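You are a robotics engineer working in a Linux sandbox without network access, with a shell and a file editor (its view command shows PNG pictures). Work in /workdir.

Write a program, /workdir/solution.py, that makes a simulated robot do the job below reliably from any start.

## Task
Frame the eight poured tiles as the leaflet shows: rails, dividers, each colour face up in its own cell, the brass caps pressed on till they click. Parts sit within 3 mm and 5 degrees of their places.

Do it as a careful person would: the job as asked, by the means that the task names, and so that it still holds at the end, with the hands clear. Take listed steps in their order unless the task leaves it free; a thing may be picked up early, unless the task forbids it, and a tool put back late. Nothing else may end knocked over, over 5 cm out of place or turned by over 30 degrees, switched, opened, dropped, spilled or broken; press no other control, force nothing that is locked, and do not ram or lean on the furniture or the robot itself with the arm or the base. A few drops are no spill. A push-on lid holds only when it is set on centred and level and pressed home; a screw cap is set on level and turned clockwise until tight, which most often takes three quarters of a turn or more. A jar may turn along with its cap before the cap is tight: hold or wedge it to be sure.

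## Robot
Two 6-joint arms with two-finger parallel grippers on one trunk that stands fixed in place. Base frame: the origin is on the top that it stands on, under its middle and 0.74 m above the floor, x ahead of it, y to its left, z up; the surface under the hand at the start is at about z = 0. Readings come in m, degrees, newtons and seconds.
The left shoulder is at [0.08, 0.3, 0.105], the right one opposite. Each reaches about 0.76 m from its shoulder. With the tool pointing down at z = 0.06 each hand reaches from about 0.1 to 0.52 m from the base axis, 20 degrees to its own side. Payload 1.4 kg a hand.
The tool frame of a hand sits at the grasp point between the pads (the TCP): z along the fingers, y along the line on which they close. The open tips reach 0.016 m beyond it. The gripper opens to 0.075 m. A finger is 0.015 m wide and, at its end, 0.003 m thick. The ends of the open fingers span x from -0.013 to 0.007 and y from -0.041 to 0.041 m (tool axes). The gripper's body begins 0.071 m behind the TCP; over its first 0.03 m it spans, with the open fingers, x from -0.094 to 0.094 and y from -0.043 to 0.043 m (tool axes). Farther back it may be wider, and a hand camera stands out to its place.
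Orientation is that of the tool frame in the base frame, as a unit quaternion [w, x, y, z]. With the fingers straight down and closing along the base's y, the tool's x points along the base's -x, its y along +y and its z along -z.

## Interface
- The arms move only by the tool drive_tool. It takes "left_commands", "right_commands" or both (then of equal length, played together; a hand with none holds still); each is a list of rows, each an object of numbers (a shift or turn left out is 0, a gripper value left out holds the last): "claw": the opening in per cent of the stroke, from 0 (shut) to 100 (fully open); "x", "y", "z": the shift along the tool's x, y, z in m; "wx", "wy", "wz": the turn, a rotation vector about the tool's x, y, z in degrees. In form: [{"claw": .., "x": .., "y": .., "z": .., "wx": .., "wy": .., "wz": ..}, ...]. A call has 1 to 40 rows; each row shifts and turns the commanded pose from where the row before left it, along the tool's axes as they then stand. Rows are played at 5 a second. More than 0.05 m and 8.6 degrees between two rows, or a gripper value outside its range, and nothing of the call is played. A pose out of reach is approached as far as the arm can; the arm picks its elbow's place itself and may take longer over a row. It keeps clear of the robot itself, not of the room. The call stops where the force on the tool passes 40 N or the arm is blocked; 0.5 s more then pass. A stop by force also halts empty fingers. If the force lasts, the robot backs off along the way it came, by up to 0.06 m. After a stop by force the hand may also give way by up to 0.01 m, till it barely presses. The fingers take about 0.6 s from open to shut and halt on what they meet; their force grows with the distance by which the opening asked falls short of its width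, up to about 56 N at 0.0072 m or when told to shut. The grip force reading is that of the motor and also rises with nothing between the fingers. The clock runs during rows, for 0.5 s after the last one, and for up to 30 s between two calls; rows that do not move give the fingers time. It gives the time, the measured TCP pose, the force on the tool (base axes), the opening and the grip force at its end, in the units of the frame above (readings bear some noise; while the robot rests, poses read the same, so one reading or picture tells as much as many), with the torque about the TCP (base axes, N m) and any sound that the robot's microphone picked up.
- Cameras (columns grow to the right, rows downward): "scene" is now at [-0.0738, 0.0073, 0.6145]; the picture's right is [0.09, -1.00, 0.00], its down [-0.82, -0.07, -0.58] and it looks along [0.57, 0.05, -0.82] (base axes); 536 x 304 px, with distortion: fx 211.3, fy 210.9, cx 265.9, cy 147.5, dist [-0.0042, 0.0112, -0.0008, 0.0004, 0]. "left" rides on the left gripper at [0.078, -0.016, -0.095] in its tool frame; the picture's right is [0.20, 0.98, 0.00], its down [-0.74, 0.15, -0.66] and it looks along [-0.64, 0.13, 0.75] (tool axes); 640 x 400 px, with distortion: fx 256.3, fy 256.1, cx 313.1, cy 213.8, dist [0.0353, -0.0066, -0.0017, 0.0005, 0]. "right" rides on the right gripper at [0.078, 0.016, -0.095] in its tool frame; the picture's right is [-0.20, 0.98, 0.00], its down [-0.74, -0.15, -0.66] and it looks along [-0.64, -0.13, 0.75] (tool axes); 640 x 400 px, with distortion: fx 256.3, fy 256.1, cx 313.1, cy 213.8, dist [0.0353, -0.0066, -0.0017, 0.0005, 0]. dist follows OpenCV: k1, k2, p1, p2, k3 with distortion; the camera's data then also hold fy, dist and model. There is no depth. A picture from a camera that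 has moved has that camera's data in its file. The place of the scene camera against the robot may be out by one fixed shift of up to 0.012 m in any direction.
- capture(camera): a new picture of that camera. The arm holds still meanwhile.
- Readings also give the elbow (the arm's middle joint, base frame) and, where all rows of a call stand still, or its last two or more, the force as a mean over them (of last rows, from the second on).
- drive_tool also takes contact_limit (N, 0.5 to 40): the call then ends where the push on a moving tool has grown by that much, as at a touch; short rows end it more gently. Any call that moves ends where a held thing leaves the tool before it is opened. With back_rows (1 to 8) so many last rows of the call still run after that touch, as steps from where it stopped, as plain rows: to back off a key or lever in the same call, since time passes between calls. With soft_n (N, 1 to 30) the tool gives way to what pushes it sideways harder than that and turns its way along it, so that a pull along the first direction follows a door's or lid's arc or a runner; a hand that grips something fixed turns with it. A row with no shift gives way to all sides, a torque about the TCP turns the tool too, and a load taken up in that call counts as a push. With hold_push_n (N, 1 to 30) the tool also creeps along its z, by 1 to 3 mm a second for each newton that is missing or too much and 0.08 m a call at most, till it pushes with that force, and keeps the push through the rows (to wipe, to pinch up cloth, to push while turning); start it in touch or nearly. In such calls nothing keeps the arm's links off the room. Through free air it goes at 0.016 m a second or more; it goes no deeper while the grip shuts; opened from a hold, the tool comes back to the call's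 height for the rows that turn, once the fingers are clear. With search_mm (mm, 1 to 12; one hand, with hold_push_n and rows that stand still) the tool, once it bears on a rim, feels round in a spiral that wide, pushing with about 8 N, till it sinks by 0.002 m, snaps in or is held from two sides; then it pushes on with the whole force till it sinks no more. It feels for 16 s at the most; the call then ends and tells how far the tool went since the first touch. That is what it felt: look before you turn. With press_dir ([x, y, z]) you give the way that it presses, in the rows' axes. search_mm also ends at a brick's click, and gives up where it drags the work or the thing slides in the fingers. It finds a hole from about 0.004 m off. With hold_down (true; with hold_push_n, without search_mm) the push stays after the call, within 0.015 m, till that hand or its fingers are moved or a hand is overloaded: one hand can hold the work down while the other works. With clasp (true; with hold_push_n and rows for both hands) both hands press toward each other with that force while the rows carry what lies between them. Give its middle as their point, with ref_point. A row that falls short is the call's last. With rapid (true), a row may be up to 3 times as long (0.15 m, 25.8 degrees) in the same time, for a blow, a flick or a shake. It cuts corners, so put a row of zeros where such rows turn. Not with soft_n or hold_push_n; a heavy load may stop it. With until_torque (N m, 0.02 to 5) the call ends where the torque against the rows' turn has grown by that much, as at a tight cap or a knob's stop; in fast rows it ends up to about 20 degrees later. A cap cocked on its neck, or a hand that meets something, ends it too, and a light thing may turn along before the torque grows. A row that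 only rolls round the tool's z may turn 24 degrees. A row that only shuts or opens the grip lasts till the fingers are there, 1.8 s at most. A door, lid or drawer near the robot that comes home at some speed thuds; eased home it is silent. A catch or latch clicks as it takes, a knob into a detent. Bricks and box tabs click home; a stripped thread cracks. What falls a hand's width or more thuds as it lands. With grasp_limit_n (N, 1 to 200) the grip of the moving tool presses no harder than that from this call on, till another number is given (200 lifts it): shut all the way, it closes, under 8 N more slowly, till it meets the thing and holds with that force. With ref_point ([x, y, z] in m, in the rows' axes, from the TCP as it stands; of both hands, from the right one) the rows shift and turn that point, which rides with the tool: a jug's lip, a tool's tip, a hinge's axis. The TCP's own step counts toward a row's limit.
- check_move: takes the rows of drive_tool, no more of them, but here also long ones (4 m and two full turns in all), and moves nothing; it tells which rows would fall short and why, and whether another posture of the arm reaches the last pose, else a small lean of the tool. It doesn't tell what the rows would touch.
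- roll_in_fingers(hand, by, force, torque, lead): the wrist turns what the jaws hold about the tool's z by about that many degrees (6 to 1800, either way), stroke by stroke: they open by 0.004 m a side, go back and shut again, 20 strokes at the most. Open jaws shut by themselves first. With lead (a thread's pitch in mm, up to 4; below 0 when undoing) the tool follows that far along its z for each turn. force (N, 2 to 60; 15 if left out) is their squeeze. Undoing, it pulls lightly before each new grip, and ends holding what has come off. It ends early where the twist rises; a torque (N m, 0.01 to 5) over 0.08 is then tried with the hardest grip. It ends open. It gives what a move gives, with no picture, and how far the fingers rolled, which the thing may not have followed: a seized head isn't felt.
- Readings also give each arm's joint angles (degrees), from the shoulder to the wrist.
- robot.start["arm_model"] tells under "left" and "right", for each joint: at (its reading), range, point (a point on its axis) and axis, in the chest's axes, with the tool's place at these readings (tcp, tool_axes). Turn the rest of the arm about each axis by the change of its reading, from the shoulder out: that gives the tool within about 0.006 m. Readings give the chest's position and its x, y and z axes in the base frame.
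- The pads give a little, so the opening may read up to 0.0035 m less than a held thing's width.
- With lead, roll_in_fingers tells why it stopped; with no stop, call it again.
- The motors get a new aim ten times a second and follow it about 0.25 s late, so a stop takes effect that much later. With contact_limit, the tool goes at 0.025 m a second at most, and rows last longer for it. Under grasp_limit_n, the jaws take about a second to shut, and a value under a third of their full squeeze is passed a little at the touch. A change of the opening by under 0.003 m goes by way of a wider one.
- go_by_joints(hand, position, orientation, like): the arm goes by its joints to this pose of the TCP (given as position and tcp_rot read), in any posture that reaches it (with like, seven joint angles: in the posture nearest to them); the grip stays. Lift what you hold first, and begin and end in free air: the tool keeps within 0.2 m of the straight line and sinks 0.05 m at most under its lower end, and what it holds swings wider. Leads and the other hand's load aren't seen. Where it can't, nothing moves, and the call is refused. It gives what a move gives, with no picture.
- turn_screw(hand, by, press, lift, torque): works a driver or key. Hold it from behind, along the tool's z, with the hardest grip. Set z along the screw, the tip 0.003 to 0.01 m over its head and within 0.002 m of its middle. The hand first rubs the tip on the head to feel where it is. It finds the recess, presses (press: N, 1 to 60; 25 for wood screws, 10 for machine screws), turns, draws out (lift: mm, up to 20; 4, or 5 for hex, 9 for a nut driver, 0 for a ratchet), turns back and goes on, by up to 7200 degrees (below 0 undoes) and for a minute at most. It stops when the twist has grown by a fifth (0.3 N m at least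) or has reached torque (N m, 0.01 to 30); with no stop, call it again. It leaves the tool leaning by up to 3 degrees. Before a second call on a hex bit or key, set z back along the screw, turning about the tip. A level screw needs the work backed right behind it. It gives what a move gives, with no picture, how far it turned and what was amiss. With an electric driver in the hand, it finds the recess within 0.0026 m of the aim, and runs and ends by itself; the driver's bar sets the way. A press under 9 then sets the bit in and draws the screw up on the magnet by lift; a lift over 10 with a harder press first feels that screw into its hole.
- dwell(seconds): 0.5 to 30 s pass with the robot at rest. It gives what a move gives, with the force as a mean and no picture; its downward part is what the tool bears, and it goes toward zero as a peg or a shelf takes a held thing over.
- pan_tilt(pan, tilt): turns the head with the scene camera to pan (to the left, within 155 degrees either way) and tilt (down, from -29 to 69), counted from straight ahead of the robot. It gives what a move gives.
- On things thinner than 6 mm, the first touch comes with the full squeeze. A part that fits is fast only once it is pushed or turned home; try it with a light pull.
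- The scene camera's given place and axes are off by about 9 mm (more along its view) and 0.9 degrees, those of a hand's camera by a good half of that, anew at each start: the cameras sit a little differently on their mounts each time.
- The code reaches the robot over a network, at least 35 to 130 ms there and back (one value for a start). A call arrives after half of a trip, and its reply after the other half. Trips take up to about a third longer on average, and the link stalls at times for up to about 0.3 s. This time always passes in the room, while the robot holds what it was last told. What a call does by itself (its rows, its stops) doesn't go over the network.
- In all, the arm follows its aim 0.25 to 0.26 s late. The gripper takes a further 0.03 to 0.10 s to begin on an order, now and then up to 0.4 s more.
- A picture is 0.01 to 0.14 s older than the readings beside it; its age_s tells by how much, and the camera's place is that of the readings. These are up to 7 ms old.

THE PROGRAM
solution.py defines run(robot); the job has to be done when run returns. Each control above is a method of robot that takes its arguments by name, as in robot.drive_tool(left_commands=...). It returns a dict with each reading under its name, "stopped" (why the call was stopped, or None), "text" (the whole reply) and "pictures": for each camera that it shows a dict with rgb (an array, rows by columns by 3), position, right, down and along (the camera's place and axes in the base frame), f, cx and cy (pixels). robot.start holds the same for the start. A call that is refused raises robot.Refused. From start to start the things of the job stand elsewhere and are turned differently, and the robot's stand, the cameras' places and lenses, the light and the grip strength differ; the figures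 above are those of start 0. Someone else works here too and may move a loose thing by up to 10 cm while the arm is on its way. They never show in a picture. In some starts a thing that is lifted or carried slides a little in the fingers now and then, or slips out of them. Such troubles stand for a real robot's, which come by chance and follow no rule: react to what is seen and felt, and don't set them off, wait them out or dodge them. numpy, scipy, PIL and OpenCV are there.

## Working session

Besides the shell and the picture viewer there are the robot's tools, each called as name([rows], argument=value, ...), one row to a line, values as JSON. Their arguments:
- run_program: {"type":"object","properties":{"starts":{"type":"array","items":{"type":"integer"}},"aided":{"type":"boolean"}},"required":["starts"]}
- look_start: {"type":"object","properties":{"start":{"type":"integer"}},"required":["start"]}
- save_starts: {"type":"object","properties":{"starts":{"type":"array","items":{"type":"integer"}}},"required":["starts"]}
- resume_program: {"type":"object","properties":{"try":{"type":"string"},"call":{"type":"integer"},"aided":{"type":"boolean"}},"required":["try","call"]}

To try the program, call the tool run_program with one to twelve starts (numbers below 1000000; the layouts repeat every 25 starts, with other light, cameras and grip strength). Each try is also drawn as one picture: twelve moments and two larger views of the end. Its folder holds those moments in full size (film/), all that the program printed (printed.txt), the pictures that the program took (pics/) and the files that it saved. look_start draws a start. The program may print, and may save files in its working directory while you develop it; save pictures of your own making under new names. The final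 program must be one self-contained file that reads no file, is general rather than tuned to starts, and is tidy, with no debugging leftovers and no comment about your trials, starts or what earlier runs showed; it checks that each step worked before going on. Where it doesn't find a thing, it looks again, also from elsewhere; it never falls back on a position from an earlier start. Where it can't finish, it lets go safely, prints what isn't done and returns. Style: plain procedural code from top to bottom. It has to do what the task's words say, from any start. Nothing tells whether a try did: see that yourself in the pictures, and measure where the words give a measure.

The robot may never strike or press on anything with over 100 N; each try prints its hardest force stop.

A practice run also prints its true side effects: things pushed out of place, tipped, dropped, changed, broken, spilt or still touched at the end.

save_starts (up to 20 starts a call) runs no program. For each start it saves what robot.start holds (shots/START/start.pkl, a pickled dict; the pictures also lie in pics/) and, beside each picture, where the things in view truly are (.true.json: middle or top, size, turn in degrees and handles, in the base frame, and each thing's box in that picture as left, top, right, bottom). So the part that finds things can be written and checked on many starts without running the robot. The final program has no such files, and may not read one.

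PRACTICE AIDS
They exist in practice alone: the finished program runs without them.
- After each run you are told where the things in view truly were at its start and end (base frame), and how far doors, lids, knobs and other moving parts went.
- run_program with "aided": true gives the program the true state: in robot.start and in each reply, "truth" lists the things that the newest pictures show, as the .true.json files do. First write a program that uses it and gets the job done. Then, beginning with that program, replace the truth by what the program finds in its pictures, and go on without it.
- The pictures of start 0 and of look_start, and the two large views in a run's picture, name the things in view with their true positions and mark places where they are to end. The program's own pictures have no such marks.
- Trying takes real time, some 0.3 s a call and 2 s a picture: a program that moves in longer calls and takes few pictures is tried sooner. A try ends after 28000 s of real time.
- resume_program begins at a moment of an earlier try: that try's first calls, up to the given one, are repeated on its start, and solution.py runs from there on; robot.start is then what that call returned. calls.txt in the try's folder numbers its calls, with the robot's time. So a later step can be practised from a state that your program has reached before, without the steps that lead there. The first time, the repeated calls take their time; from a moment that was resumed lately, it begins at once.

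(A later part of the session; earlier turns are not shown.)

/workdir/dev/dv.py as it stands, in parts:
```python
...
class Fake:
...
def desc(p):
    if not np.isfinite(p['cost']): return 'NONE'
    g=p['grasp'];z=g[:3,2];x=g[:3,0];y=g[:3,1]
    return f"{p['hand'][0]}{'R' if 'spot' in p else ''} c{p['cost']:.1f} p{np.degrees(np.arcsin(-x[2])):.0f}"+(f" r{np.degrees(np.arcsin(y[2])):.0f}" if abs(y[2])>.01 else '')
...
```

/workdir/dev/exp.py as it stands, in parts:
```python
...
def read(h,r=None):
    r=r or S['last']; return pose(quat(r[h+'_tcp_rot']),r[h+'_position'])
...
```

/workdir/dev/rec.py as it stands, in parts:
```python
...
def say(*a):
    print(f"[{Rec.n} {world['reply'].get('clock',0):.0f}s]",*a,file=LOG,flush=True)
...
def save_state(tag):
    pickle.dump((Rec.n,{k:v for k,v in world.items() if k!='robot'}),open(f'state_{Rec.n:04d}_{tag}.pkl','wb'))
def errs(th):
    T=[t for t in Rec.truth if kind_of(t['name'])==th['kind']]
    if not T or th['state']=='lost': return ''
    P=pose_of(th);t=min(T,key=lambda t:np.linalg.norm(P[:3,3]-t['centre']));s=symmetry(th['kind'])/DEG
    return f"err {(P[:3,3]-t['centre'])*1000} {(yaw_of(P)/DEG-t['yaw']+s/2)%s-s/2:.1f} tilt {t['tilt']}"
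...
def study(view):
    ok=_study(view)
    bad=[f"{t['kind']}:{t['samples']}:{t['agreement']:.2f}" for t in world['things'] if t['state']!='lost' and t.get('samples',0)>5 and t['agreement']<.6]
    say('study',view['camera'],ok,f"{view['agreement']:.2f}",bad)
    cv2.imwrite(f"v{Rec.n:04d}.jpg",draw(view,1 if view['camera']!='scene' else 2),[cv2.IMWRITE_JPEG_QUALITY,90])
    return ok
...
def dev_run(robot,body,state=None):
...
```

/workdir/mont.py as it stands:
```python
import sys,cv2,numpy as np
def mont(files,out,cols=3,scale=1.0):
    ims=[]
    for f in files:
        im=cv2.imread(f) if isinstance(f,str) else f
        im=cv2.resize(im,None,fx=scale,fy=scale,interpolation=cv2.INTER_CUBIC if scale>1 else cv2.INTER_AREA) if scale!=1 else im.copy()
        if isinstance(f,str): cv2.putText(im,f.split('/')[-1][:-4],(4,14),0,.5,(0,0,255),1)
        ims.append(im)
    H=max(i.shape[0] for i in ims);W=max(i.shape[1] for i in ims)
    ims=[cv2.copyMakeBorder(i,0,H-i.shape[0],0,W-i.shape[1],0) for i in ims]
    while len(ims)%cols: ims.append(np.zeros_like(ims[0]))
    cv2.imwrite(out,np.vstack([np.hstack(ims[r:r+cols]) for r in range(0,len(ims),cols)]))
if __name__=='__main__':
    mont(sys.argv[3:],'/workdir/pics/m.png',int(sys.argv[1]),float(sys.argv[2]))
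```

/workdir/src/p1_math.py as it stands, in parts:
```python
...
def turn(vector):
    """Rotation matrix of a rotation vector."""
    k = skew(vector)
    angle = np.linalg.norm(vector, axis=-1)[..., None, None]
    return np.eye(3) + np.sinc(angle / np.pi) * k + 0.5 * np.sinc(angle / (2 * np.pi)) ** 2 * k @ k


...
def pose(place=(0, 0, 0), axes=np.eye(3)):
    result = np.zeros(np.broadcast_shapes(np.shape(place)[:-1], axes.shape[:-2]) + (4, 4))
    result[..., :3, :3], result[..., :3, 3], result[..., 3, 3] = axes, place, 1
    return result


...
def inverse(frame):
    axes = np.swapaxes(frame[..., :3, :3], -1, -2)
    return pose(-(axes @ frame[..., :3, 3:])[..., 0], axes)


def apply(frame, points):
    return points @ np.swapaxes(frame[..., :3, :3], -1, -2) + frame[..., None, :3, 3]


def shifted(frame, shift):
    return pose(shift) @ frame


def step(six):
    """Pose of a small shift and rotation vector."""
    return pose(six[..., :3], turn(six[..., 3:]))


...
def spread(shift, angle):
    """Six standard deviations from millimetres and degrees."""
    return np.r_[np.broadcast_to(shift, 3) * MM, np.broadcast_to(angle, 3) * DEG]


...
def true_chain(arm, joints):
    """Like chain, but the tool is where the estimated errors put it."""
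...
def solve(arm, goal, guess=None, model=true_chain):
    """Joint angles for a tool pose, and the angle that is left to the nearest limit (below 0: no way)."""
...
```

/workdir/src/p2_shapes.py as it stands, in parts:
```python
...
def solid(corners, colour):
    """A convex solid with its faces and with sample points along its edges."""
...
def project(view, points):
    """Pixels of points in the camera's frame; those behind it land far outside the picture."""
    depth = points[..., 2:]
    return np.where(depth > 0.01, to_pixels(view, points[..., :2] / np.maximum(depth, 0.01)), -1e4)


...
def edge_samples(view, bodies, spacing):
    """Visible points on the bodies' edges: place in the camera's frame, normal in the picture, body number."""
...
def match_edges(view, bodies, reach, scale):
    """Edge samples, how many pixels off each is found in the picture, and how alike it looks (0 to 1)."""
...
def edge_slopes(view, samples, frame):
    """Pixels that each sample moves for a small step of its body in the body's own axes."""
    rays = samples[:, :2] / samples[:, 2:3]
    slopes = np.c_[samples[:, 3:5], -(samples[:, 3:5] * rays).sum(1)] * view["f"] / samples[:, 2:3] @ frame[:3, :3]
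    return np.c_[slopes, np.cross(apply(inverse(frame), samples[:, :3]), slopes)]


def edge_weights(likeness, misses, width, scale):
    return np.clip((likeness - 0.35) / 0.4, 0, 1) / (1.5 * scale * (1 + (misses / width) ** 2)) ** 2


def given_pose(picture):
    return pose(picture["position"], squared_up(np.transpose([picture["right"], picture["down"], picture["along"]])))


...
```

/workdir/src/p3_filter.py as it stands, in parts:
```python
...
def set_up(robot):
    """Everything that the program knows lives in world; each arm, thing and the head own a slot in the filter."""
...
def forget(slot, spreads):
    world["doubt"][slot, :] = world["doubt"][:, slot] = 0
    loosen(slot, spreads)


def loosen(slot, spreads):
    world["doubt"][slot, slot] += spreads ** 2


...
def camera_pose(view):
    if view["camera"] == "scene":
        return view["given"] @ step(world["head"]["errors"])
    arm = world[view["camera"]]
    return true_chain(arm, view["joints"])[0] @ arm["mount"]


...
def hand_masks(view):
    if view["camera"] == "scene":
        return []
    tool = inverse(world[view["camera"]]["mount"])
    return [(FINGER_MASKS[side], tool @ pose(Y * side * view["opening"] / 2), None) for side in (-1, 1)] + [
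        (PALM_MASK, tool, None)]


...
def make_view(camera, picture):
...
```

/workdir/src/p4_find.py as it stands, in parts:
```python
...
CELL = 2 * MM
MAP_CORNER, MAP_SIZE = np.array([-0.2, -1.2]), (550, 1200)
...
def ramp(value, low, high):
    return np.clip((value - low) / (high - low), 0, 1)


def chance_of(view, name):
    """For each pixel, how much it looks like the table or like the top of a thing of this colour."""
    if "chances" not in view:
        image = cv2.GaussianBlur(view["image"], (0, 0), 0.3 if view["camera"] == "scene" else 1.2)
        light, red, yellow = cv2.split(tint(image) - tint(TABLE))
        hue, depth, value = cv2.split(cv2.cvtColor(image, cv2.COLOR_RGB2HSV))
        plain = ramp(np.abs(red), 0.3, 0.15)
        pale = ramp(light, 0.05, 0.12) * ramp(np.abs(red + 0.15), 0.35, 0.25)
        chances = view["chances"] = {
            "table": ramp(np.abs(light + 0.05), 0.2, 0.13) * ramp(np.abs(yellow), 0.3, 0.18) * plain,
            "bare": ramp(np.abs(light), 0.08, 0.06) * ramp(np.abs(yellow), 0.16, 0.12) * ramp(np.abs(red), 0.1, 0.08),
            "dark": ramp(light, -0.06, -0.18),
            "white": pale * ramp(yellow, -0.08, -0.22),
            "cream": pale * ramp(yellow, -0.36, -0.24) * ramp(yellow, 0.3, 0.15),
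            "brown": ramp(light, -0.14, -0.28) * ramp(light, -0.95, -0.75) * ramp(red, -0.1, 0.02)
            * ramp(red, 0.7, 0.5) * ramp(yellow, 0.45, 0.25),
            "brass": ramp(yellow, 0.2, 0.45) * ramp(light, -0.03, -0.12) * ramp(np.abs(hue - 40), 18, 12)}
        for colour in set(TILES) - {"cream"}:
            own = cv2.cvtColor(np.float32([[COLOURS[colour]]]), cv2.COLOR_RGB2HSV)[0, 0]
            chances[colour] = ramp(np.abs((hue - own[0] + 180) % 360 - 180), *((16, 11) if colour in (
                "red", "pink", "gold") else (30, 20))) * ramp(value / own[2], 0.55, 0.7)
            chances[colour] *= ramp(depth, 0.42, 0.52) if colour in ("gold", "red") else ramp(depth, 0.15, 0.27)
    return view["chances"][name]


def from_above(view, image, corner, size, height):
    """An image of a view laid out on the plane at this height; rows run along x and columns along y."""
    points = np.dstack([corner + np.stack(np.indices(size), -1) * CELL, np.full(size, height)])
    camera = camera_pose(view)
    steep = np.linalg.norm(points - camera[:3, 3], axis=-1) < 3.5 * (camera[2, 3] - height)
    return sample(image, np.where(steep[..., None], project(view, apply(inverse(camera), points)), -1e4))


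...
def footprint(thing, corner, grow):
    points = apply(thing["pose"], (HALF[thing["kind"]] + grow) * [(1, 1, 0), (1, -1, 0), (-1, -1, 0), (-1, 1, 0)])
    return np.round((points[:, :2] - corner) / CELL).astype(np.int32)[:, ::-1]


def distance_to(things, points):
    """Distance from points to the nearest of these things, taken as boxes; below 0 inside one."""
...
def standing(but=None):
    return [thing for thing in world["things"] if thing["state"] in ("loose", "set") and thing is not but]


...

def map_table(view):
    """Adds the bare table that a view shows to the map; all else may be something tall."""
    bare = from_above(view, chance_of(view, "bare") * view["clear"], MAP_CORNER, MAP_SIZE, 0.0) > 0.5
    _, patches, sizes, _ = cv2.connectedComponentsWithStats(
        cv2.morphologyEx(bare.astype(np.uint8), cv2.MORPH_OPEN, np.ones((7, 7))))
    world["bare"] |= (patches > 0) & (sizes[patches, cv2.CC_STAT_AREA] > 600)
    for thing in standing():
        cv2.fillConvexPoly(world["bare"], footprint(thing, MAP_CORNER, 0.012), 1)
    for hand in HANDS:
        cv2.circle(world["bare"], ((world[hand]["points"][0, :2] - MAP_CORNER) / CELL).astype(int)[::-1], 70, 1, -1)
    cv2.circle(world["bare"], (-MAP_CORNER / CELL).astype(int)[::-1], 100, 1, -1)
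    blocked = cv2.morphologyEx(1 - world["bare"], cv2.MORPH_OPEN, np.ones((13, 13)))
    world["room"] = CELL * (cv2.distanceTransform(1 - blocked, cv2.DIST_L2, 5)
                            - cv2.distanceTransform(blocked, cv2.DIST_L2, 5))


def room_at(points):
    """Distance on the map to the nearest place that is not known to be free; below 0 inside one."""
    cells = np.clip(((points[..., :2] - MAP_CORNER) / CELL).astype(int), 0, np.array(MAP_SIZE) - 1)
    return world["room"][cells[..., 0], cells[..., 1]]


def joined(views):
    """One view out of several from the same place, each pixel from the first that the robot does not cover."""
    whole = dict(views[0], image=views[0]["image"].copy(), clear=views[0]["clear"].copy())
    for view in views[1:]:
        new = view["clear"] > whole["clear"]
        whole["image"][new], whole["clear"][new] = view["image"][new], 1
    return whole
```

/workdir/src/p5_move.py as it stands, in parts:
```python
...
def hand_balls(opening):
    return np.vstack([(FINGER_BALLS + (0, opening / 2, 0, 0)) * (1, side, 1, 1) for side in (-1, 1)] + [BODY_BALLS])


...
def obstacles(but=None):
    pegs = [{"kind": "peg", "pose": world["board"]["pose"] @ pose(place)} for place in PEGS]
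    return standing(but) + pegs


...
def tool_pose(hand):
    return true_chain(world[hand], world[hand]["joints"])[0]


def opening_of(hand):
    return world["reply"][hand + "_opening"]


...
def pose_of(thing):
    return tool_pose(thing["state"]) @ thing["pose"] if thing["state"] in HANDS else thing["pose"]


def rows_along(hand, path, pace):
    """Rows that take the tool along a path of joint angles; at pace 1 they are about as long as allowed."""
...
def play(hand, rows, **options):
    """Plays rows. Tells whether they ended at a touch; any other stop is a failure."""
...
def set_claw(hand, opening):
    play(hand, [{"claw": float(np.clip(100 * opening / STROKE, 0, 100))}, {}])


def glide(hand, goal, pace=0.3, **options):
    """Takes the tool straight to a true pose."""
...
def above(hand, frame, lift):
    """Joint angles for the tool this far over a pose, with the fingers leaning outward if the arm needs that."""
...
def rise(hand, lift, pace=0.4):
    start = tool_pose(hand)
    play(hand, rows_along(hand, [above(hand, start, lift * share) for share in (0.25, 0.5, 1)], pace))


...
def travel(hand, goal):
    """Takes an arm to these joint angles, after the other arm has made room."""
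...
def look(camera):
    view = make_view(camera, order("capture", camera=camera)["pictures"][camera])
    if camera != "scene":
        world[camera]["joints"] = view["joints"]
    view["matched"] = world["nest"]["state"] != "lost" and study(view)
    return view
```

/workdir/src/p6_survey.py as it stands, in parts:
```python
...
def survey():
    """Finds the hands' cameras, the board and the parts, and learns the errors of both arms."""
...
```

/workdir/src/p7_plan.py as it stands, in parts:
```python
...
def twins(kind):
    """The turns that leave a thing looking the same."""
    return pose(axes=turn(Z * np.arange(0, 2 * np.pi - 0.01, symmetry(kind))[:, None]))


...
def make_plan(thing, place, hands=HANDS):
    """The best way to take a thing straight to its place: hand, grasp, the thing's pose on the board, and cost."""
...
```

View /workdir/pics/m.png

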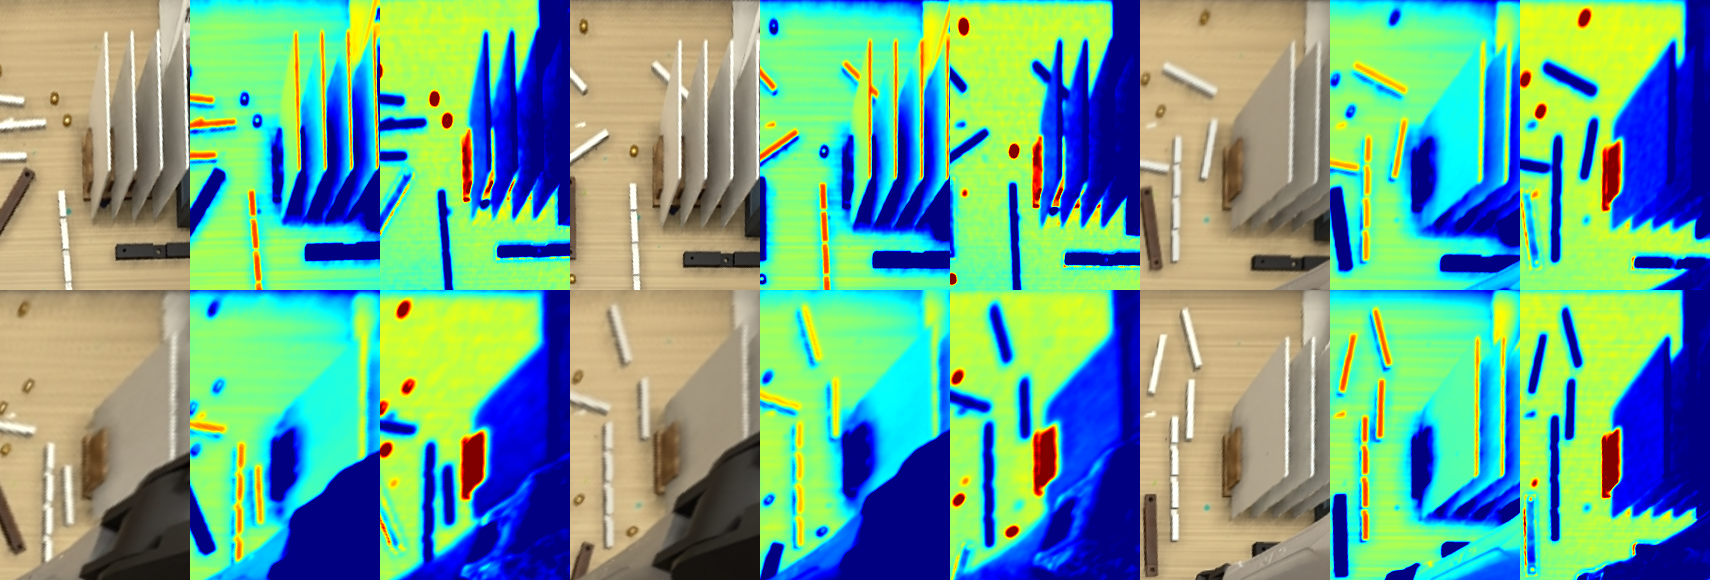

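```bash
cd /workdir; python3 - <<'E'
s=open('src/p4_find.py').read()
s=s.replace('''"bare": ramp(np.abs(light), 0.08, 0.06) * ramp(np.abs(yellow), 0.16, 0.12) * ramp(np.abs(red), 0.1, 0.08),''','''"bare": np.float32((np.abs(light + 0.06) < 0.15) & (np.abs(yellow - 0.03) < 0.15) & (np.abs(red) < 0.11)),''')
a=s.index('def map_table');b=s.index('def room_at')
s=s[:a]+'''def wide_patches(mask, width, area):
    """The parts of a mask that are at least so wide and so large, in cells."""
    _, patches, sizes, _ = cv2.connectedComponentsWithStats(
        cv2.morphologyEx(mask.astype(np.uint8), cv2.MORPH_OPEN, np.ones((width, width))))
    return np.uint8((patches > 0) & (sizes[patches, cv2.CC_STAT_AREA] > area))


def map_table(view):
    """Adds the bare table that a view shows to the map; all else may be something tall."""
    bare = from_above(view, chance_of(view, "bare") * view["clear"], MAP_CORNER, MAP_SIZE, 0.0)
    world["bare"] |= wide_patches(bare > 0.5, 7, 600)
    free = world["bare"].copy()
    for thing in standing():
        cv2.fillConvexPoly(free, footprint(thing, MAP_CORNER, 0.012), 1)
    for place in (world["left"]["points"][0, :2], world["right"]["points"][0, :2], np.zeros(2)):
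        cv2.circle(free, ((place - MAP_CORNER) / CELL).astype(int)[::-1], 90, 1, -1)
    blocked = wide_patches(1 - free, 13, 900)
    world["room"] = CELL * (cv2.distanceTransform(1 - blocked, cv2.DIST_L2, 5)
                            - cv2.distanceTransform(blocked, cv2.DIST_L2, 5))


'''+s[b:]
s=s[:s.index('\n\ndef joined')]
s=s.replace('''    free = world["bare"].copy()
    for thing in standing():
        cv2.fillConvexPoly(free, footprint(thing, MAP_CORNER, 0.012), 1)
''','''    for thing in standing():
        cv2.fillConvexPoly(world["bare"], footprint(thing, MAP_CORNER, 0.012), 1)
    free = world["bare"].copy()
''')
open('src/p4_find.py','w').write(s)
E
cat > src/p8_skills.py <<'E'


# ---------------------------------------------------------------- picking and setting down

TIPS = np.array([(0, y, 0.016) for y in (-0.02, 0.02)])


def working_opening(hand, thing, frame):
    """How far the fingers may open around a thing with the tool at this pose."""
    narrow = 2 * (HALF[thing["kind"]][1] + FINGER_GAP)
    balls = hand_balls(narrow)
    near = (distance_to(obstacles(thing)[2:], apply(frame, balls[:, :3])) - balls[:, 3]).min()
    return narrow + 2 * np.clip((near - FINGER_GAP) / 2, 0, 3 * MM)


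def take_in_hand(hand, thing):
    """Notes that the fingers hold a thing: they square it up between them."""
    frame = inverse(tool_pose(hand)) @ thing["pose"]
    twin = twins(thing["kind"])[np.abs((frame @ twins(thing["kind"]))[:, 1, 1]).argmax()]
    across = (frame @ twin)[:3, 1] * np.sign((frame @ twin)[1, 1])
    frame = pose(axes=turn(np.cross(across, Y))) @ frame
    frame[1, 3] = 0
    thing.update(state=hand, pose=frame)
    forget(thing["slot"], spread(1.0, 1.5))


def put_from_hand(thing, state):
    thing.update(pose=pose_of(thing), state=state)
E
cat > solution.py <<'E'
exec(open('/workdir/dev/dv.py').read())
exec(open('/workdir/dev/rec.py').read())
def F(h): return world['reply'][h+'_contact_force']
def body():
    survey();save_state('survey')
    kind,place=STEPS[0][1]
    t=min([t for t in standing() if t['kind']==kind],key=lambda t:make_plan(t,place)['cost']);p=make_plan(t,place);h=p['hand'];say(desc(p))
    G=lambda: t['pose']@p['grasp']
    travel(h,above(h,G(),.06));look(h)
    set_claw(h,working_opening(h,t,G()))
    play(h,rows_along(h,[above(h,G(),.018)],.5));look(h);say('miss',gap(tool_pose(h),shifted(G(),Z*.018))/spread(1,1))
    for i in range(3):
        glide(h,shifted(G(),Z*.014));say('miss',gap(tool_pose(h),shifted(G(),Z*.014))/spread(1,1))
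    look(h);say('miss',gap(tool_pose(h),shifted(G(),Z*.014))/spread(1,1))
    glide(h,G(),contact_limit=8);look(h);say('miss',gap(tool_pose(h),G())/spread(1,1))
    for i in range(3):
        glide(h,shifted(tool_pose(h),-Z*.002),contact_limit=6);say('miss',gap(tool_pose(h),G())/spread(1,1))
    look(h);say('miss',gap(tool_pose(h),G())/spread(1,1))
    for i in range(2):
        glide(h,G());say('miss',gap(tool_pose(h),G())/spread(1,1),F(h))
    set_claw(h,0);say('shut',opening_of(h),world['reply'][h+'_gripper_force'],F(h),gap(tool_pose(h),G())/spread(1,1))
    take_in_hand(h,t);T0=t['pose'];look(h);say('inhand',gap(T0,t['pose'])/spread(1,1))
    rise(h,.04);loosen(t['slot'],spread(.5,1));look(h);say('inhand',gap(T0,t['pose'])/spread(1,1),errs(t),opening_of(h))
    S=lambda z: shifted(world['board']['pose']@p['place'],Z*z)
    travel(h,above(h,S(0)@inverse(t['pose']),.04));look(h);say('inhand',gap(T0,t['pose'])/spread(1,1),errs(t))
    for i in range(3):
        glide(h,S(.024)@inverse(t['pose']));say('pre',gap(pose_of(t),S(.024))/spread(1,1));look(h);say('post',gap(pose_of(t),S(.024))/spread(1,1))
    save_state('hover')
    glide(h,S(0)@inverse(t['pose']),contact_limit=8);say('pre',gap(pose_of(t),S(0))/spread(1,1));look(h);say('post',gap(pose_of(t),S(0))/spread(1,1),errs(t))
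def run(robot):
    dev_run(robot,body)
E
```

```text
(no output)
```

run_program(starts=[100], aided=true)

```text
start 100: the program ran to its end; ended at 94 s after 49 calls; force stops 0; side effects: frame long is still touched; picture: runs/010_start100/film.png
truly, at the start (base frame, m): long frame rail middle [0.497, 0.035, 0.006], turned -89.0 degrees; short frame rail middle [0.295, -0.173, 0.006], turned -3.0 degrees; long frame rail middle [0.17, 0.032, 0.006], turned 75.0 degrees; short frame rail middle [0.285, -0.236, 0.006], turned 9.0 degrees; long divider middle [0.343, -0.285, 0.005], turned 0.0 degrees; short divider middle [0.411, -0.212, 0.005], turned -99.0 degrees; short divider middle [0.577, -0.308, 0.005], turned 64.0 degrees; short divider middle [0.442, -0.348, 0.005], turned -9.0 degrees; teal poured tile middle [0.199, 0.361, 0.01], turned 114.0 degrees; gold poured tile middle [0.272, 0.451, 0.01], turned 80.0 degrees; cream poured tile middle [0.499, 0.243, 0.01], turned 92.0 degrees; green poured tile middle [0.251, 0.245, 0.01], turned -167.0 degrees; blue poured tile middle [0.581, 0.399, 0.01], turned -179.0 degrees; purple poured tile middle [0.464, 0.356, 0.01], turned 129.0 degrees; pink poured tile middle [0.175, 0.246, 0.01], turned -6.0 degrees; red poured tile middle [0.358, 0.282, 0.01], turned -170.0 degrees
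truly, at the end (base frame, m): long frame rail middle [0.497, 0.035, 0.006], turned -89.0 degrees; short frame rail middle [0.295, -0.173, 0.006], turned -3.0 degrees; long frame rail middle [0.294, 0.025, 0.021], turned 90.0 degrees; short frame rail middle [0.285, -0.236, 0.006], turned 9.0 degrees; long divider middle [0.343, -0.285, 0.005], turned 0.0 degrees; short divider middle [0.411, -0.212, 0.005], turned -99.0 degrees; short divider middle [0.577, -0.308, 0.005], turned 64.0 degrees; short divider middle [0.442, -0.348, 0.005], turned -9.0 degrees; teal poured tile middle [0.199, 0.361, 0.01], turned 114.0 degrees; gold poured tile middle [0.272, 0.451, 0.01], turned 80.0 degrees; cream poured tile middle [0.499, 0.243, 0.01], turned 92.0 degrees; green poured tile middle [0.251, 0.245, 0.01], turned -167.0 degrees; blue poured tile middle [0.581, 0.399, 0.01], turned -179.0 degrees; purple poured tile middle [0.464, 0.356, 0.01], turned 129.0 degrees; pink poured tile middle [0.175, 0.246, 0.01], turned -6.0 degrees; red poured tile middle [0.358, 0.282, 0.01], turned -170.0 degrees
```

```bash
cd /workdir; d=$(ls -d runs/*|tail -1); cat $d/log.txt; python3 mont.py 3 0.8 $(ls $d/v*.jpg | tail -9)
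```

```text
[4 12s] study scene True 0.98 []
[5 12s] study scene True 0.97 []
[5 12s] study scene True 0.98 []
[7 34s] study left True 0.96 []
[9 37s] study left True 0.91 []
[9 37s] study left True 0.91 []
[11 41s] study left True 0.97 []
[14 56s] study right True 0.97 []
[16 59s] study right True 0.97 []
[18 62s] study right True 0.94 []
[18 62s] r c0.3 p10
[20 66s] study right True 0.85 ['long rail:275:0.60']
[23 69s] study right True 0.68 ['long rail:222:0.33', 'long rail:59:0.58']
[23 69s] miss [-1.22  0.95 -0.81 -0.    0.09 -0.19]
[24 71s] miss [-0.58  0.03  0.7   0.17  0.06  0.04]
[25 72s] miss [ 0.1  -0.07  0.64  0.01  0.09  0.04]
[26 73s] miss [-0.36  0.04  0.89 -0.27 -0.14  0.18]
[27 73s] study right True 0.83 ['long rail:46:0.52']
[27 73s] miss [ 1.12  1.23  0.47 -0.12 -0.22  0.2 ]
[28 73s] drive right 2 [ 1.37 -1.03 13.57] {'contact_limit': 8} F [-0.1, -0.8, 1.6] op 0.0328 {}
[29 74s] study right True 0.83 ['long rail:33:0.58']
[29 74s] miss [ 0.26 -0.01 -2.76  0.14 -0.17 -0.22]
[30 74s] drive right 1 [ 0.41 -0.04  1.95] {'contact_limit': 6} F [-0.4, 0.9, 0.6] op 0.0328 {'stopped': "stopped in row 1 (right hand): the force on the tool changed by as much as was asked; the commanded pose now lies on the row's line, as far along as the tool got", 'stopped in row 1 (right hand)': "the force on the tool changed by as much as was asked; the commanded pose now lies on the row's line, as far along as the tool got"}
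[30 76s] miss [-0.31 -0.94 -2.1   0.08 -0.08 -0.29]
[31 76s] drive right 1 [ 0.41 -0.04  1.95] {'contact_limit': 6} F [1.2, 1.1, 2.0] op 0.0328 {'stopped': "stopped in row 1 (right hand): the force on the tool changed by as much as was asked; the commanded pose now lies on the row's line, as far along as the tool got", 'stopped in row 1 (right hand)': "the force on the tool changed by as much as was asked; the commanded pose now lies on the row's line, as far along as the tool got"}
[31 77s] miss [-0.5  -0.83 -2.11  0.08 -0.08 -0.29]
[32 77s] drive right 1 [ 0.41 -0.04  1.95] {'contact_limit': 6} F [-0.4, -1.9, 0.3] op 0.0328 {'stopped': "stopped in row 1 (right hand): the force on the tool changed by as much as was asked; the commanded pose now lies on the row's line, as far along as the tool got", 'stopped in row 1 (right hand)': "the force on the tool changed by as much as was asked; the commanded pose now lies on the row's line, as far along as the tool got"}
[32 78s] miss [-0.6  -0.94 -2.2   0.08 -0.08 -0.29]
[33 78s] study right True 0.85 ['long rail:33:0.58']
[33 78s] miss [ 0.14 -0.33 -2.19  0.11 -0.19 -0.25]
[34 80s] miss [-0.26 -0.58 -1.79 -0.02 -0.03  0.14] [1.2, 1.6, 11.9]
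[35 81s] miss [ 0.01 -0.38 -1.48 -0.08  0.08 -0.01] [1.5, 0.4, 13.3]
[36 82s] shut 0.021 56.4 [0.3, 0.5, 14.4] [ 0.4  -0.67 -1.51 -0.4   0.13 -0.02]
[37 82s] study right True 0.95 ['long rail:184:0.45', 'long rail:34:0.59']
[37 82s] inhand [-0.24  0.3   0.2   0.22 -0.13  0.07]
[39 84s] study right True 0.91 []
[39 84s] inhand [-0.3  -0.03  0.61  0.03 -0.09 -0.3 ] err [9.96 6.83 0.88] -0.5 tilt 0 0.021
[41 86s] study right True 0.93 []
[41 86s] inhand [-0.28 -0.16  0.87  0.01 -0.03 -0.24] err [10.11  5.26 -0.75] -0.5 tilt 1
[42 88s] pre [ 0.48  0.1  -1.49  0.07  0.24  0.04]
[43 88s] study right True 0.84 []
[43 88s] post [ 0.9   1.34 -1.13  0.2   0.06  0.06]
[44 90s] pre [ 0.06  0.03  0.21  0.02 -0.13 -0.18]
[45 90s] study right True 0.87 []
[45 90s] post [ 0.82  0.45  0.63  0.15 -0.17 -0.28]
[46 91s] pre [-0.42 -1.05  1.41  0.02 -0.27  0.13]
[47 91s] study right True 0.81 []
[47 91s] post [ 0.63 -0.35  1.98  0.15 -0.27  0.05]
[48 91s] drive right 2 [ 5.31 -0.7  21.67] {'contact_limit': 8} F [0.5, 0.0, 0.2] op 0.021 {}
[48 94s] pre [-1.14 -1.27 -1.83 -0.    0.01  0.12]
[49 94s] study right True 0.81 []
[49 94s] post [-0.81 -0.64 -0.63  0.08 -0.21  0.08] err [11.4   5.32 -1.4 ] -1.0 tilt 0
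[49 94s] real 129.21211290359497
```

View /workdir/pics/m.png

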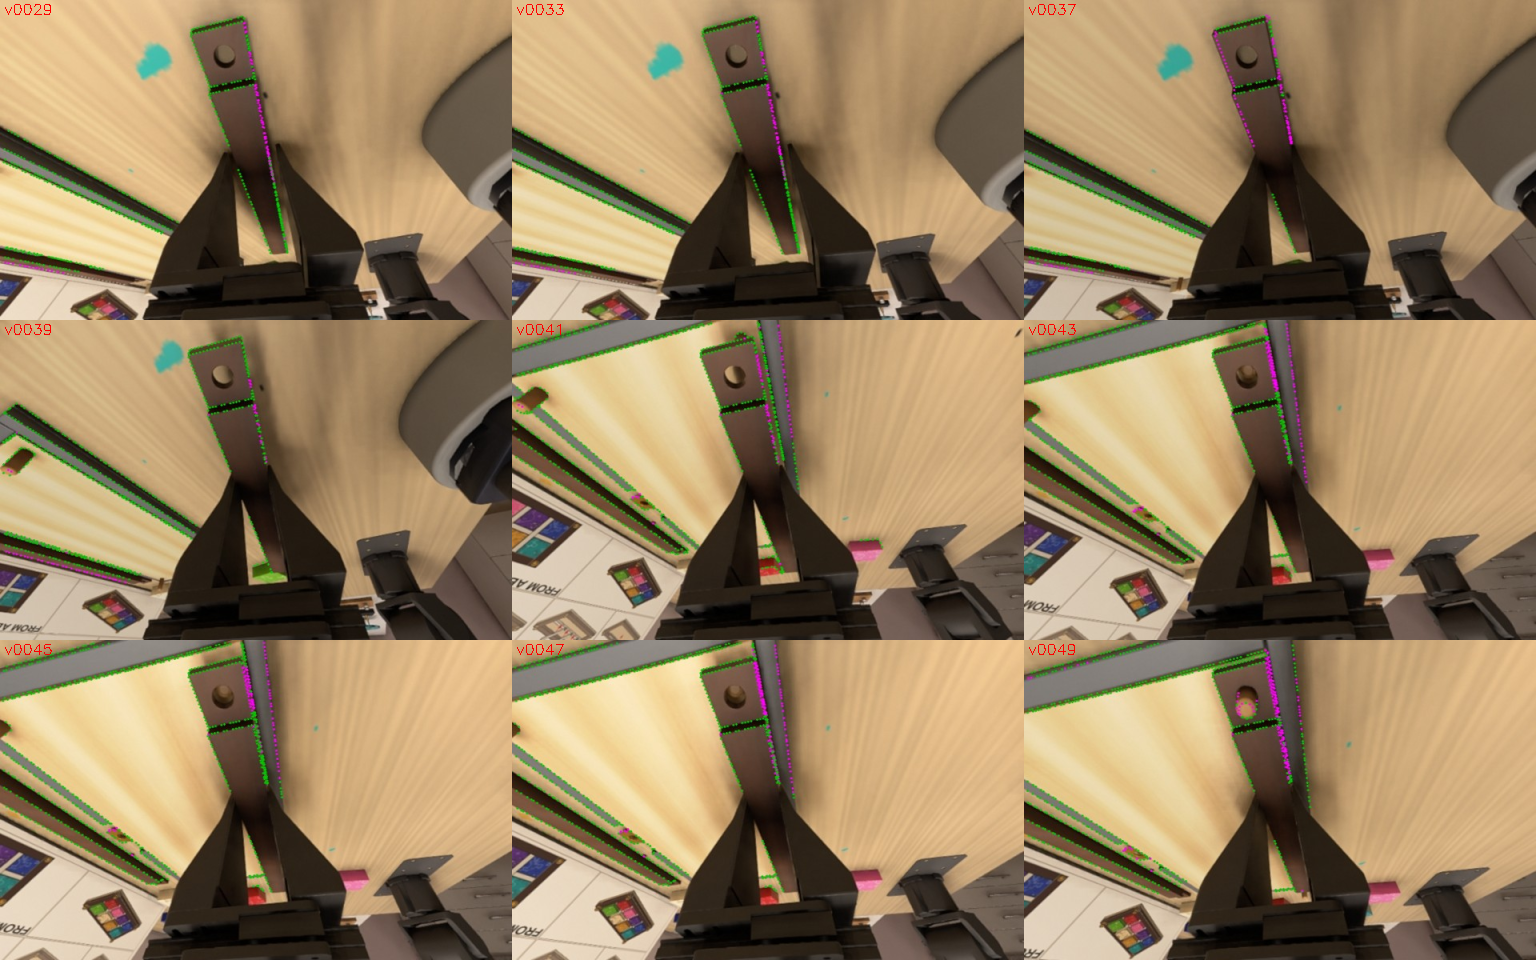

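```bash
cd /workdir; cat > t3.py <<'E'
exec(open('dev/dv.py').read())
for s in ('100','119'):
  st,log=pickle.load(open(f'runs/007_start{s}/log.pkl','rb'));set_up(Fake(st))
  def rp(r,h): return pose(r[h+'_position'],Rotation.from_quat(np.roll(r[h+'_tcp_rot'],-1)).as_matrix())
  for h in HANDS:
    print(h,'model-read',gap(rp(st,h),world[h]['tool'])/spread(1,1), (inverse(rp(st,h))@given_pose(st['pictures'][h]))[:3,3]*1000)
  for c,p,r,_ in log:
    if c!='scene': print(c,gap(rp(r,c),given_pose(p)@inverse(world[c]['nominal mount']))/spread(1,1),(inverse(rp(r,c))@given_pose(p))[:3,3]*1000)
E
export OPENBLAS_NUM_THREADS=1; python3 t3.py; ls runs/010*/pics | tail -4; cat runs/010*/pics/$(ls runs/010*/pics | grep json | tail -1) | tr -d ' \n' | head -c 600; python3 mont.py 2 1 runs/010*/v002[03].jpg
```

```text
left model-read [-0.1   0.1  -0.1   0.07 -0.1  -0.07] [ 77.8  -15.36 -93.61]
right model-read [ 0.    0.1  -0.2  -0.02  0.05 -0.01] [ 77.67  15.73 -93.64]
right [-0.89 -1.18 -0.61 -0.09  0.12  0.01] [ 78.81  16.25 -94.67]
right [-0.95 -1.23 -0.75 -0.06  0.05  0.03] [ 79.03  16.27 -94.59]
left model-read [-0.1  -0.1   0.1   0.04 -0.03 -0.09] [ 78.88 -16.08 -93.72]
right model-read [-0.3   0.    0.1  -0.09  0.09 -0.  ] [ 77.54  16.46 -94.07]
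058_right.json
058_right.png
061_right.json
061_right.png
{"position":[0.273,-0.1348,0.1088],"right":[-0.9729,0.2234,0.0589],"down":[0.177,0.5563,0.8119],"along":[0.1486,0.8003,-0.5808],"f":256.3,"cx":313.1,"cy":213.8,"fy":256.1,"dist":[0.0353,-0.0066,-0.0017,0.0005,0],"model":"radial","age_s":0.04}
```

View /workdir/pics/m.png

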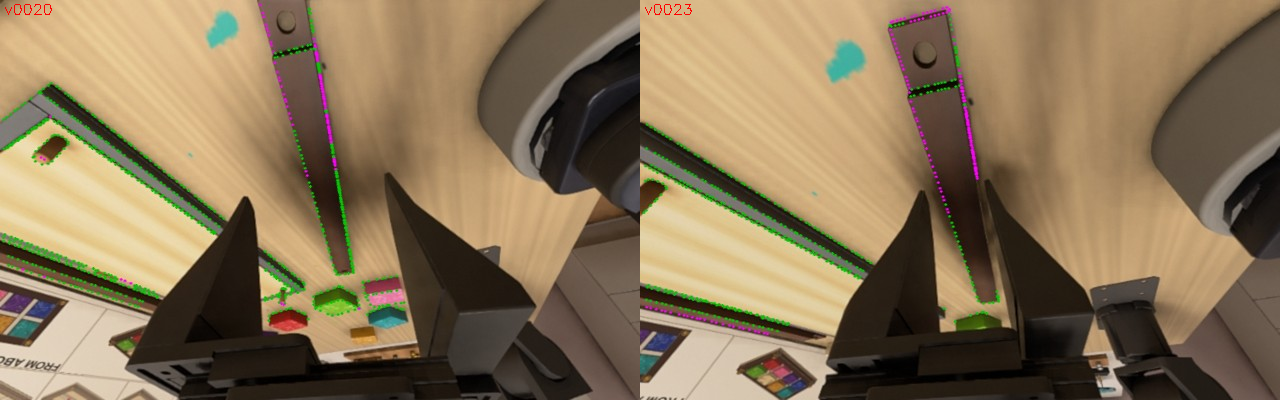

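```bash
cd /workdir; df -h . | tail -1; ls runs/010*/pics | grep png | tr '\n' ' '; cat >> dev/dv.py <<'E'
import json
def load_pic(f):
    j=json.load(open(f[:-4]+'.json'));j['rgb']=cv2.imread(f)[...,::-1].copy();return j
def freefit(view,bodies,n=1,firm=spread(8,3),stages=((10,2),(6,1),(4,1),(3,1),(3,1)),w=2):
    # the first n bodies move together (step in the camera's frame)
    off=np.zeros(6);Fm=np.diag(firm**-2.);c=pose(bodies[0][1][:3,3])
    for reach,scale in stages:
        M=c@step(off)@inverse(c);B=[(s,M@f,u) for s,f,u in bodies[:n]]+[(s,f,None) for s,f,u in bodies[n:]]
        S,m,q=match_edges(view,B,reach,scale);sl=edge_slopes(view,S,c);ch=np.zeros(6)
        for width in np.geomspace(reach,w,6):
            W=sl.T*edge_weights(q,m-sl@ch,width,scale);ch=np.linalg.solve(W@sl+Fm,W@m-Fm@off)
        off=off+ch
    return c@step(off)@inverse(c),S,m-sl@ch,q,B
E
cat > t3.py <<'E'
exec(open('dev/dv.py').read())
d='runs/010_start100/'
n,w=pickle.load(open(glob.glob(d+'state*survey.pkl')[0],'rb'));world.update(w)
P=sorted(glob.glob(d+'pics/*right.png'));h='right';arm=world[h];ims=[]
print('mount',gap(arm['nominal mount'],arm['mount'])/spread(1,1))
rail=min([t for t in standing() if t['kind']=='long rail'],key=lambda t:t['pose'][0,3])
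for f,op in zip(P[4:10],(.0752,.0328,.0328,.0328,.0328,.021)):
    world['reply']={h+'_opening':op};v=make_view(h,load_pic(f));study(v)
    tool=inverse(arm['mount']);B=[(FINGER_TIPS[s],tool@pose(Y*s*op/2),True) for s in(-1,1)]+[(PALM_MASK,tool@pose(Z*.016),None)]
    M,S,r,q,_=freefit(v,B,2,spread(6,.3));print(f[-13:],'fingers',gap(np.eye(4),arm['mount']@M@tool)/spread(1,1),len(r),np.std(r[q>.5]).round(2))
    T=true_chain(arm,v['joints'])[0];print('   tip z',apply(T,np.array([(7,op*500,16),(7,-op*500,16)])*MM)[:,2]*1000)
    Fr=inverse(camera_pose(v))@rail['pose'];M,S,r,q,_=freefit(v,[(SHAPES['long rail'],Fr,True)]+hand_masks(v),1,spread(5,.2))
    print('   rail',gap(np.eye(4),inverse(Fr)@M@Fr)/spread(1,1),np.std(r[q>.5]).round(2))
    if f==P[8]:
        im=cv2.resize(v['rgb'][...,::-1],None,fx=4,fy=4,interpolation=cv2.INTER_CUBIC);im=(255*(im/255.)**.6).astype(np.uint8)
        for bs in (B[:2],[(SHAPES['long rail'],Fr,True)]):
            for u in project(v,edge_samples(v,bs,3)[:,:3]): cv2.circle(im,tuple(((u+.5)*4-.5).astype(int)),1,(0,255,0),-1)
        cv2.imwrite('pics/m.png',im[40:1100,850:1650])
E
export OPENBLAS_NUM_THREADS=1; python3 t3.py
```

```text
/dev/vda        252G  2.0G   80G   3% /
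000_left.png 000_right.png 000_scene.png 006_scene.png 007_scene.png 010_left.png 012_left.png 015_left.png 020_right.png 022_right.png 025_right.png 027_right.png 031_right.png 035_right.png 038_right.png 042_right.png 047_right.png 049_right.png 052_right.png 054_right.png 056_right.png 058_right.png 061_right.png mount [ 4.54  0.26 -2.    0.08  0.02 -0.07]
027_right.png fingers [-0.34 -0.04  0.37  0.01 -0.04  0.04] 92 0.24
   tip z [62.13 62.02]
   rail [-3.29  0.81 10.29 -0.03  0.12 -0.2 ] 1.36
031_right.png fingers [ 2.92  0.77 -4.47  0.04 -0.11  0.04] 99 0.67
   tip z [21.43 21.48]
   rail [-2.28  1.97 10.35 -0.03  0.04  0.33] 0.87
035_right.png fingers [ 2.94  0.76 -4.5   0.06 -0.1   0.05] 99 0.48
   tip z [15.95 15.82]
   rail [ 0.21 -0.41 -0.53  0.01  0.    0.02] 0.8
038_right.png fingers [ 2.76  0.71 -4.14  0.07 -0.08  0.06] 98 0.2
   tip z [5.23 5.17]
   rail [ 0.14 -0.05 -0.79  0.01  0.12  0.05] 0.87
042_right.png fingers [ 2.77  0.71 -4.16  0.07 -0.09  0.06] 98 0.24
   tip z [4.68 4.6 ]
   rail [ 0.1   0.07 -0.53  0.01  0.12  0.05] 1.0
047_right.png fingers [ 4.02  0.96 -5.51  0.11 -0.08  0.12] 98 0.32
   tip z [4.4  4.37]
   rail [-0.25  0.74  0.09 -0.02  0.09  0.24] 0.99
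```

View /workdir/pics/m.png

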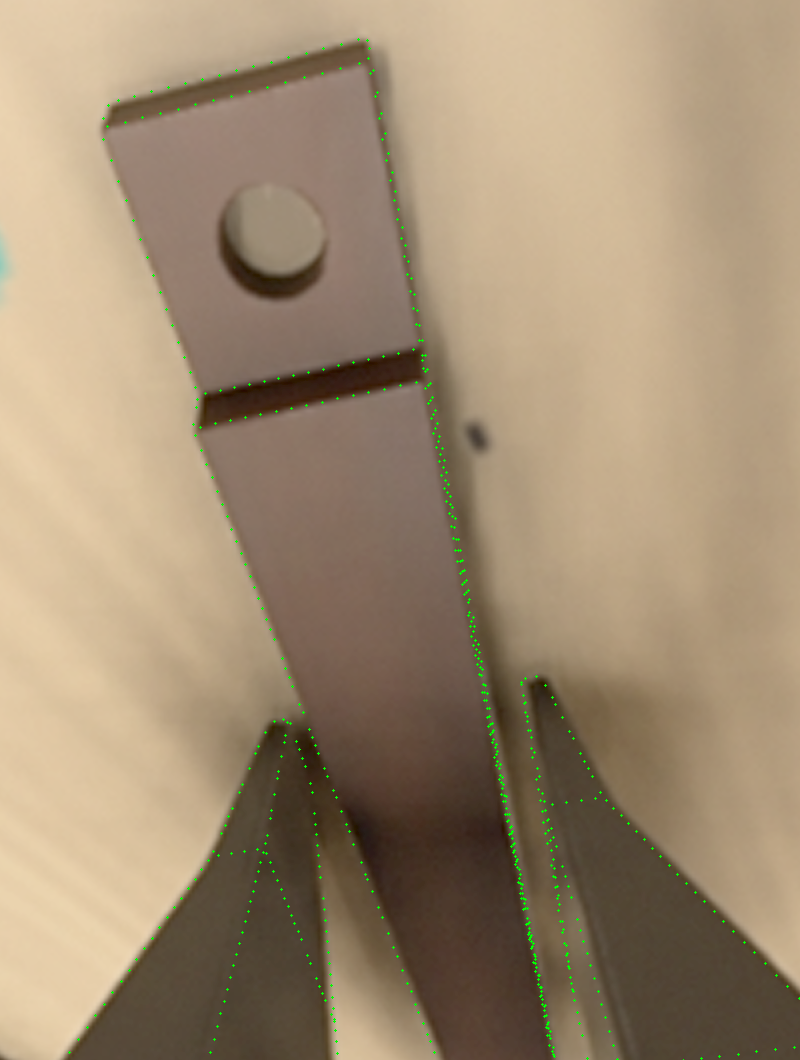

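```bash
cd /workdir; cat > t3.py <<'E'
exec(open('dev/dv.py').read())
d='runs/010_start100/'
n,w=pickle.load(open(glob.glob(d+'state*survey.pkl')[0],'rb'));world.update(w)
P=sorted(glob.glob(d+'pics/*right.png'));h='right';arm=world[h]
V=[]
for f,op in zip(P[3:11],(.0752,.0752,.0328,.0328,.0328,.0328,.021,.021)):
    world['reply']={h+'_opening':op};V.append(make_view(h,load_pic(f)))
R=((16,-5.1,-.84,1.8),(-9.3,-26.4,-.26,6.1),(-44.1,-59.6,2.54,20.5),(-60,-95,4,48))
for k in (1,1.03,1.045,1.06):
    RR=[(16+k*(z-16),7+k*(b-7),k*(37.6+i)-37.6,k*(37.6+o)-37.6) for z,b,i,o in R]
    def fing(side):
        r=[[(x,side*y,z) for x in(7,b) for y in(i,o)] for z,b,i,o in RR];return [solid(a+b,'black') for a,b in zip(r,r[1:])][:2]
    FT={s:fing(s) for s in(-1,1)};m=arm['mount'].copy();m[:3,3]=(7*MM,0,16*MM)+k*(m[:3,3]-(7*MM,0,16*MM));tool=inverse(m);out=[]
    for v in V[::2]+V[-1:]:
        op=v['opening'];B=[(FT[s],tool@pose(Y*s*op/2),True) for s in(-1,1)]+[(PALM_MASK,tool@pose(Z*.016),None)]
        M,S,r,q,_=freefit(v,B,2,spread(6,.1));out.append(f"{op*1000:.0f}:{gap(np.eye(4),m@M@tool)[:3]*1000} {np.std(r[q>.5]):.2f}")
    print(k,*out);print('   ',np.round(RR,1).tolist())
E
export OPENBLAS_NUM_THREADS=1; python3 t3.py
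```

```text
1 75:[-0.35 -0.02  0.46] 0.66 33:[ 2.98  0.77 -4.5 ] 0.66 33:[ 2.81  0.72 -4.16] 0.23 21:[ 4.14  1.   -5.64] 0.36 21:[ 4.5   1.07 -6.33] 0.41
    [[16.0, -5.1, -0.8, 1.8], [-9.3, -26.4, -0.3, 6.1], [-44.1, -59.6, 2.5, 20.5], [-60.0, -95.0, 4.0, 48.0]]
1.03 75:[-0.34 -0.03  0.36] 0.49 33:[ 0.02  0.2  -0.33] 0.72 33:[-0.09  0.15 -0.07] 0.19 21:[-0.64  0.07  0.67] 0.26 21:[-0.25  0.17 -0.07] 0.47
    [[16.0, -5.5, 0.3, 3.0], [-10.1, -27.4, 0.9, 7.4], [-45.9, -61.6, 3.7, 22.2], [-62.3, -98.1, 5.2, 50.6]]
1.045 75:[-0.4  -0.03  0.44] 0.54 33:[-1.41 -0.08  1.67] 0.62 33:[-1.48 -0.11  1.84] 0.20 21:[-2.81 -0.35  3.44] 0.37 21:[-2.52 -0.27  2.9 ] 0.28
    [[16.0, -5.6, 0.8, 3.6], [-10.4, -27.9, 1.4, 8.1], [-46.8, -62.6, 4.3, 23.1], [-63.4, -99.6, 5.9, 51.9]]
1.06 75:[-0.39 -0.02  0.44] 0.65 33:[-2.72 -0.32  3.47] 0.60 33:[-2.86 -0.39  3.76] 0.26 21:[-4.89 -0.75  6.06] 0.44 21:[-4.71 -0.68  5.75] 0.38
    [[16.0, -5.8, 1.4, 4.2], [-10.8, -28.4, 2.0, 8.7], [-47.7, -63.6, 4.9, 24.0], [-64.6, -101.1, 6.5, 53.1]]
```

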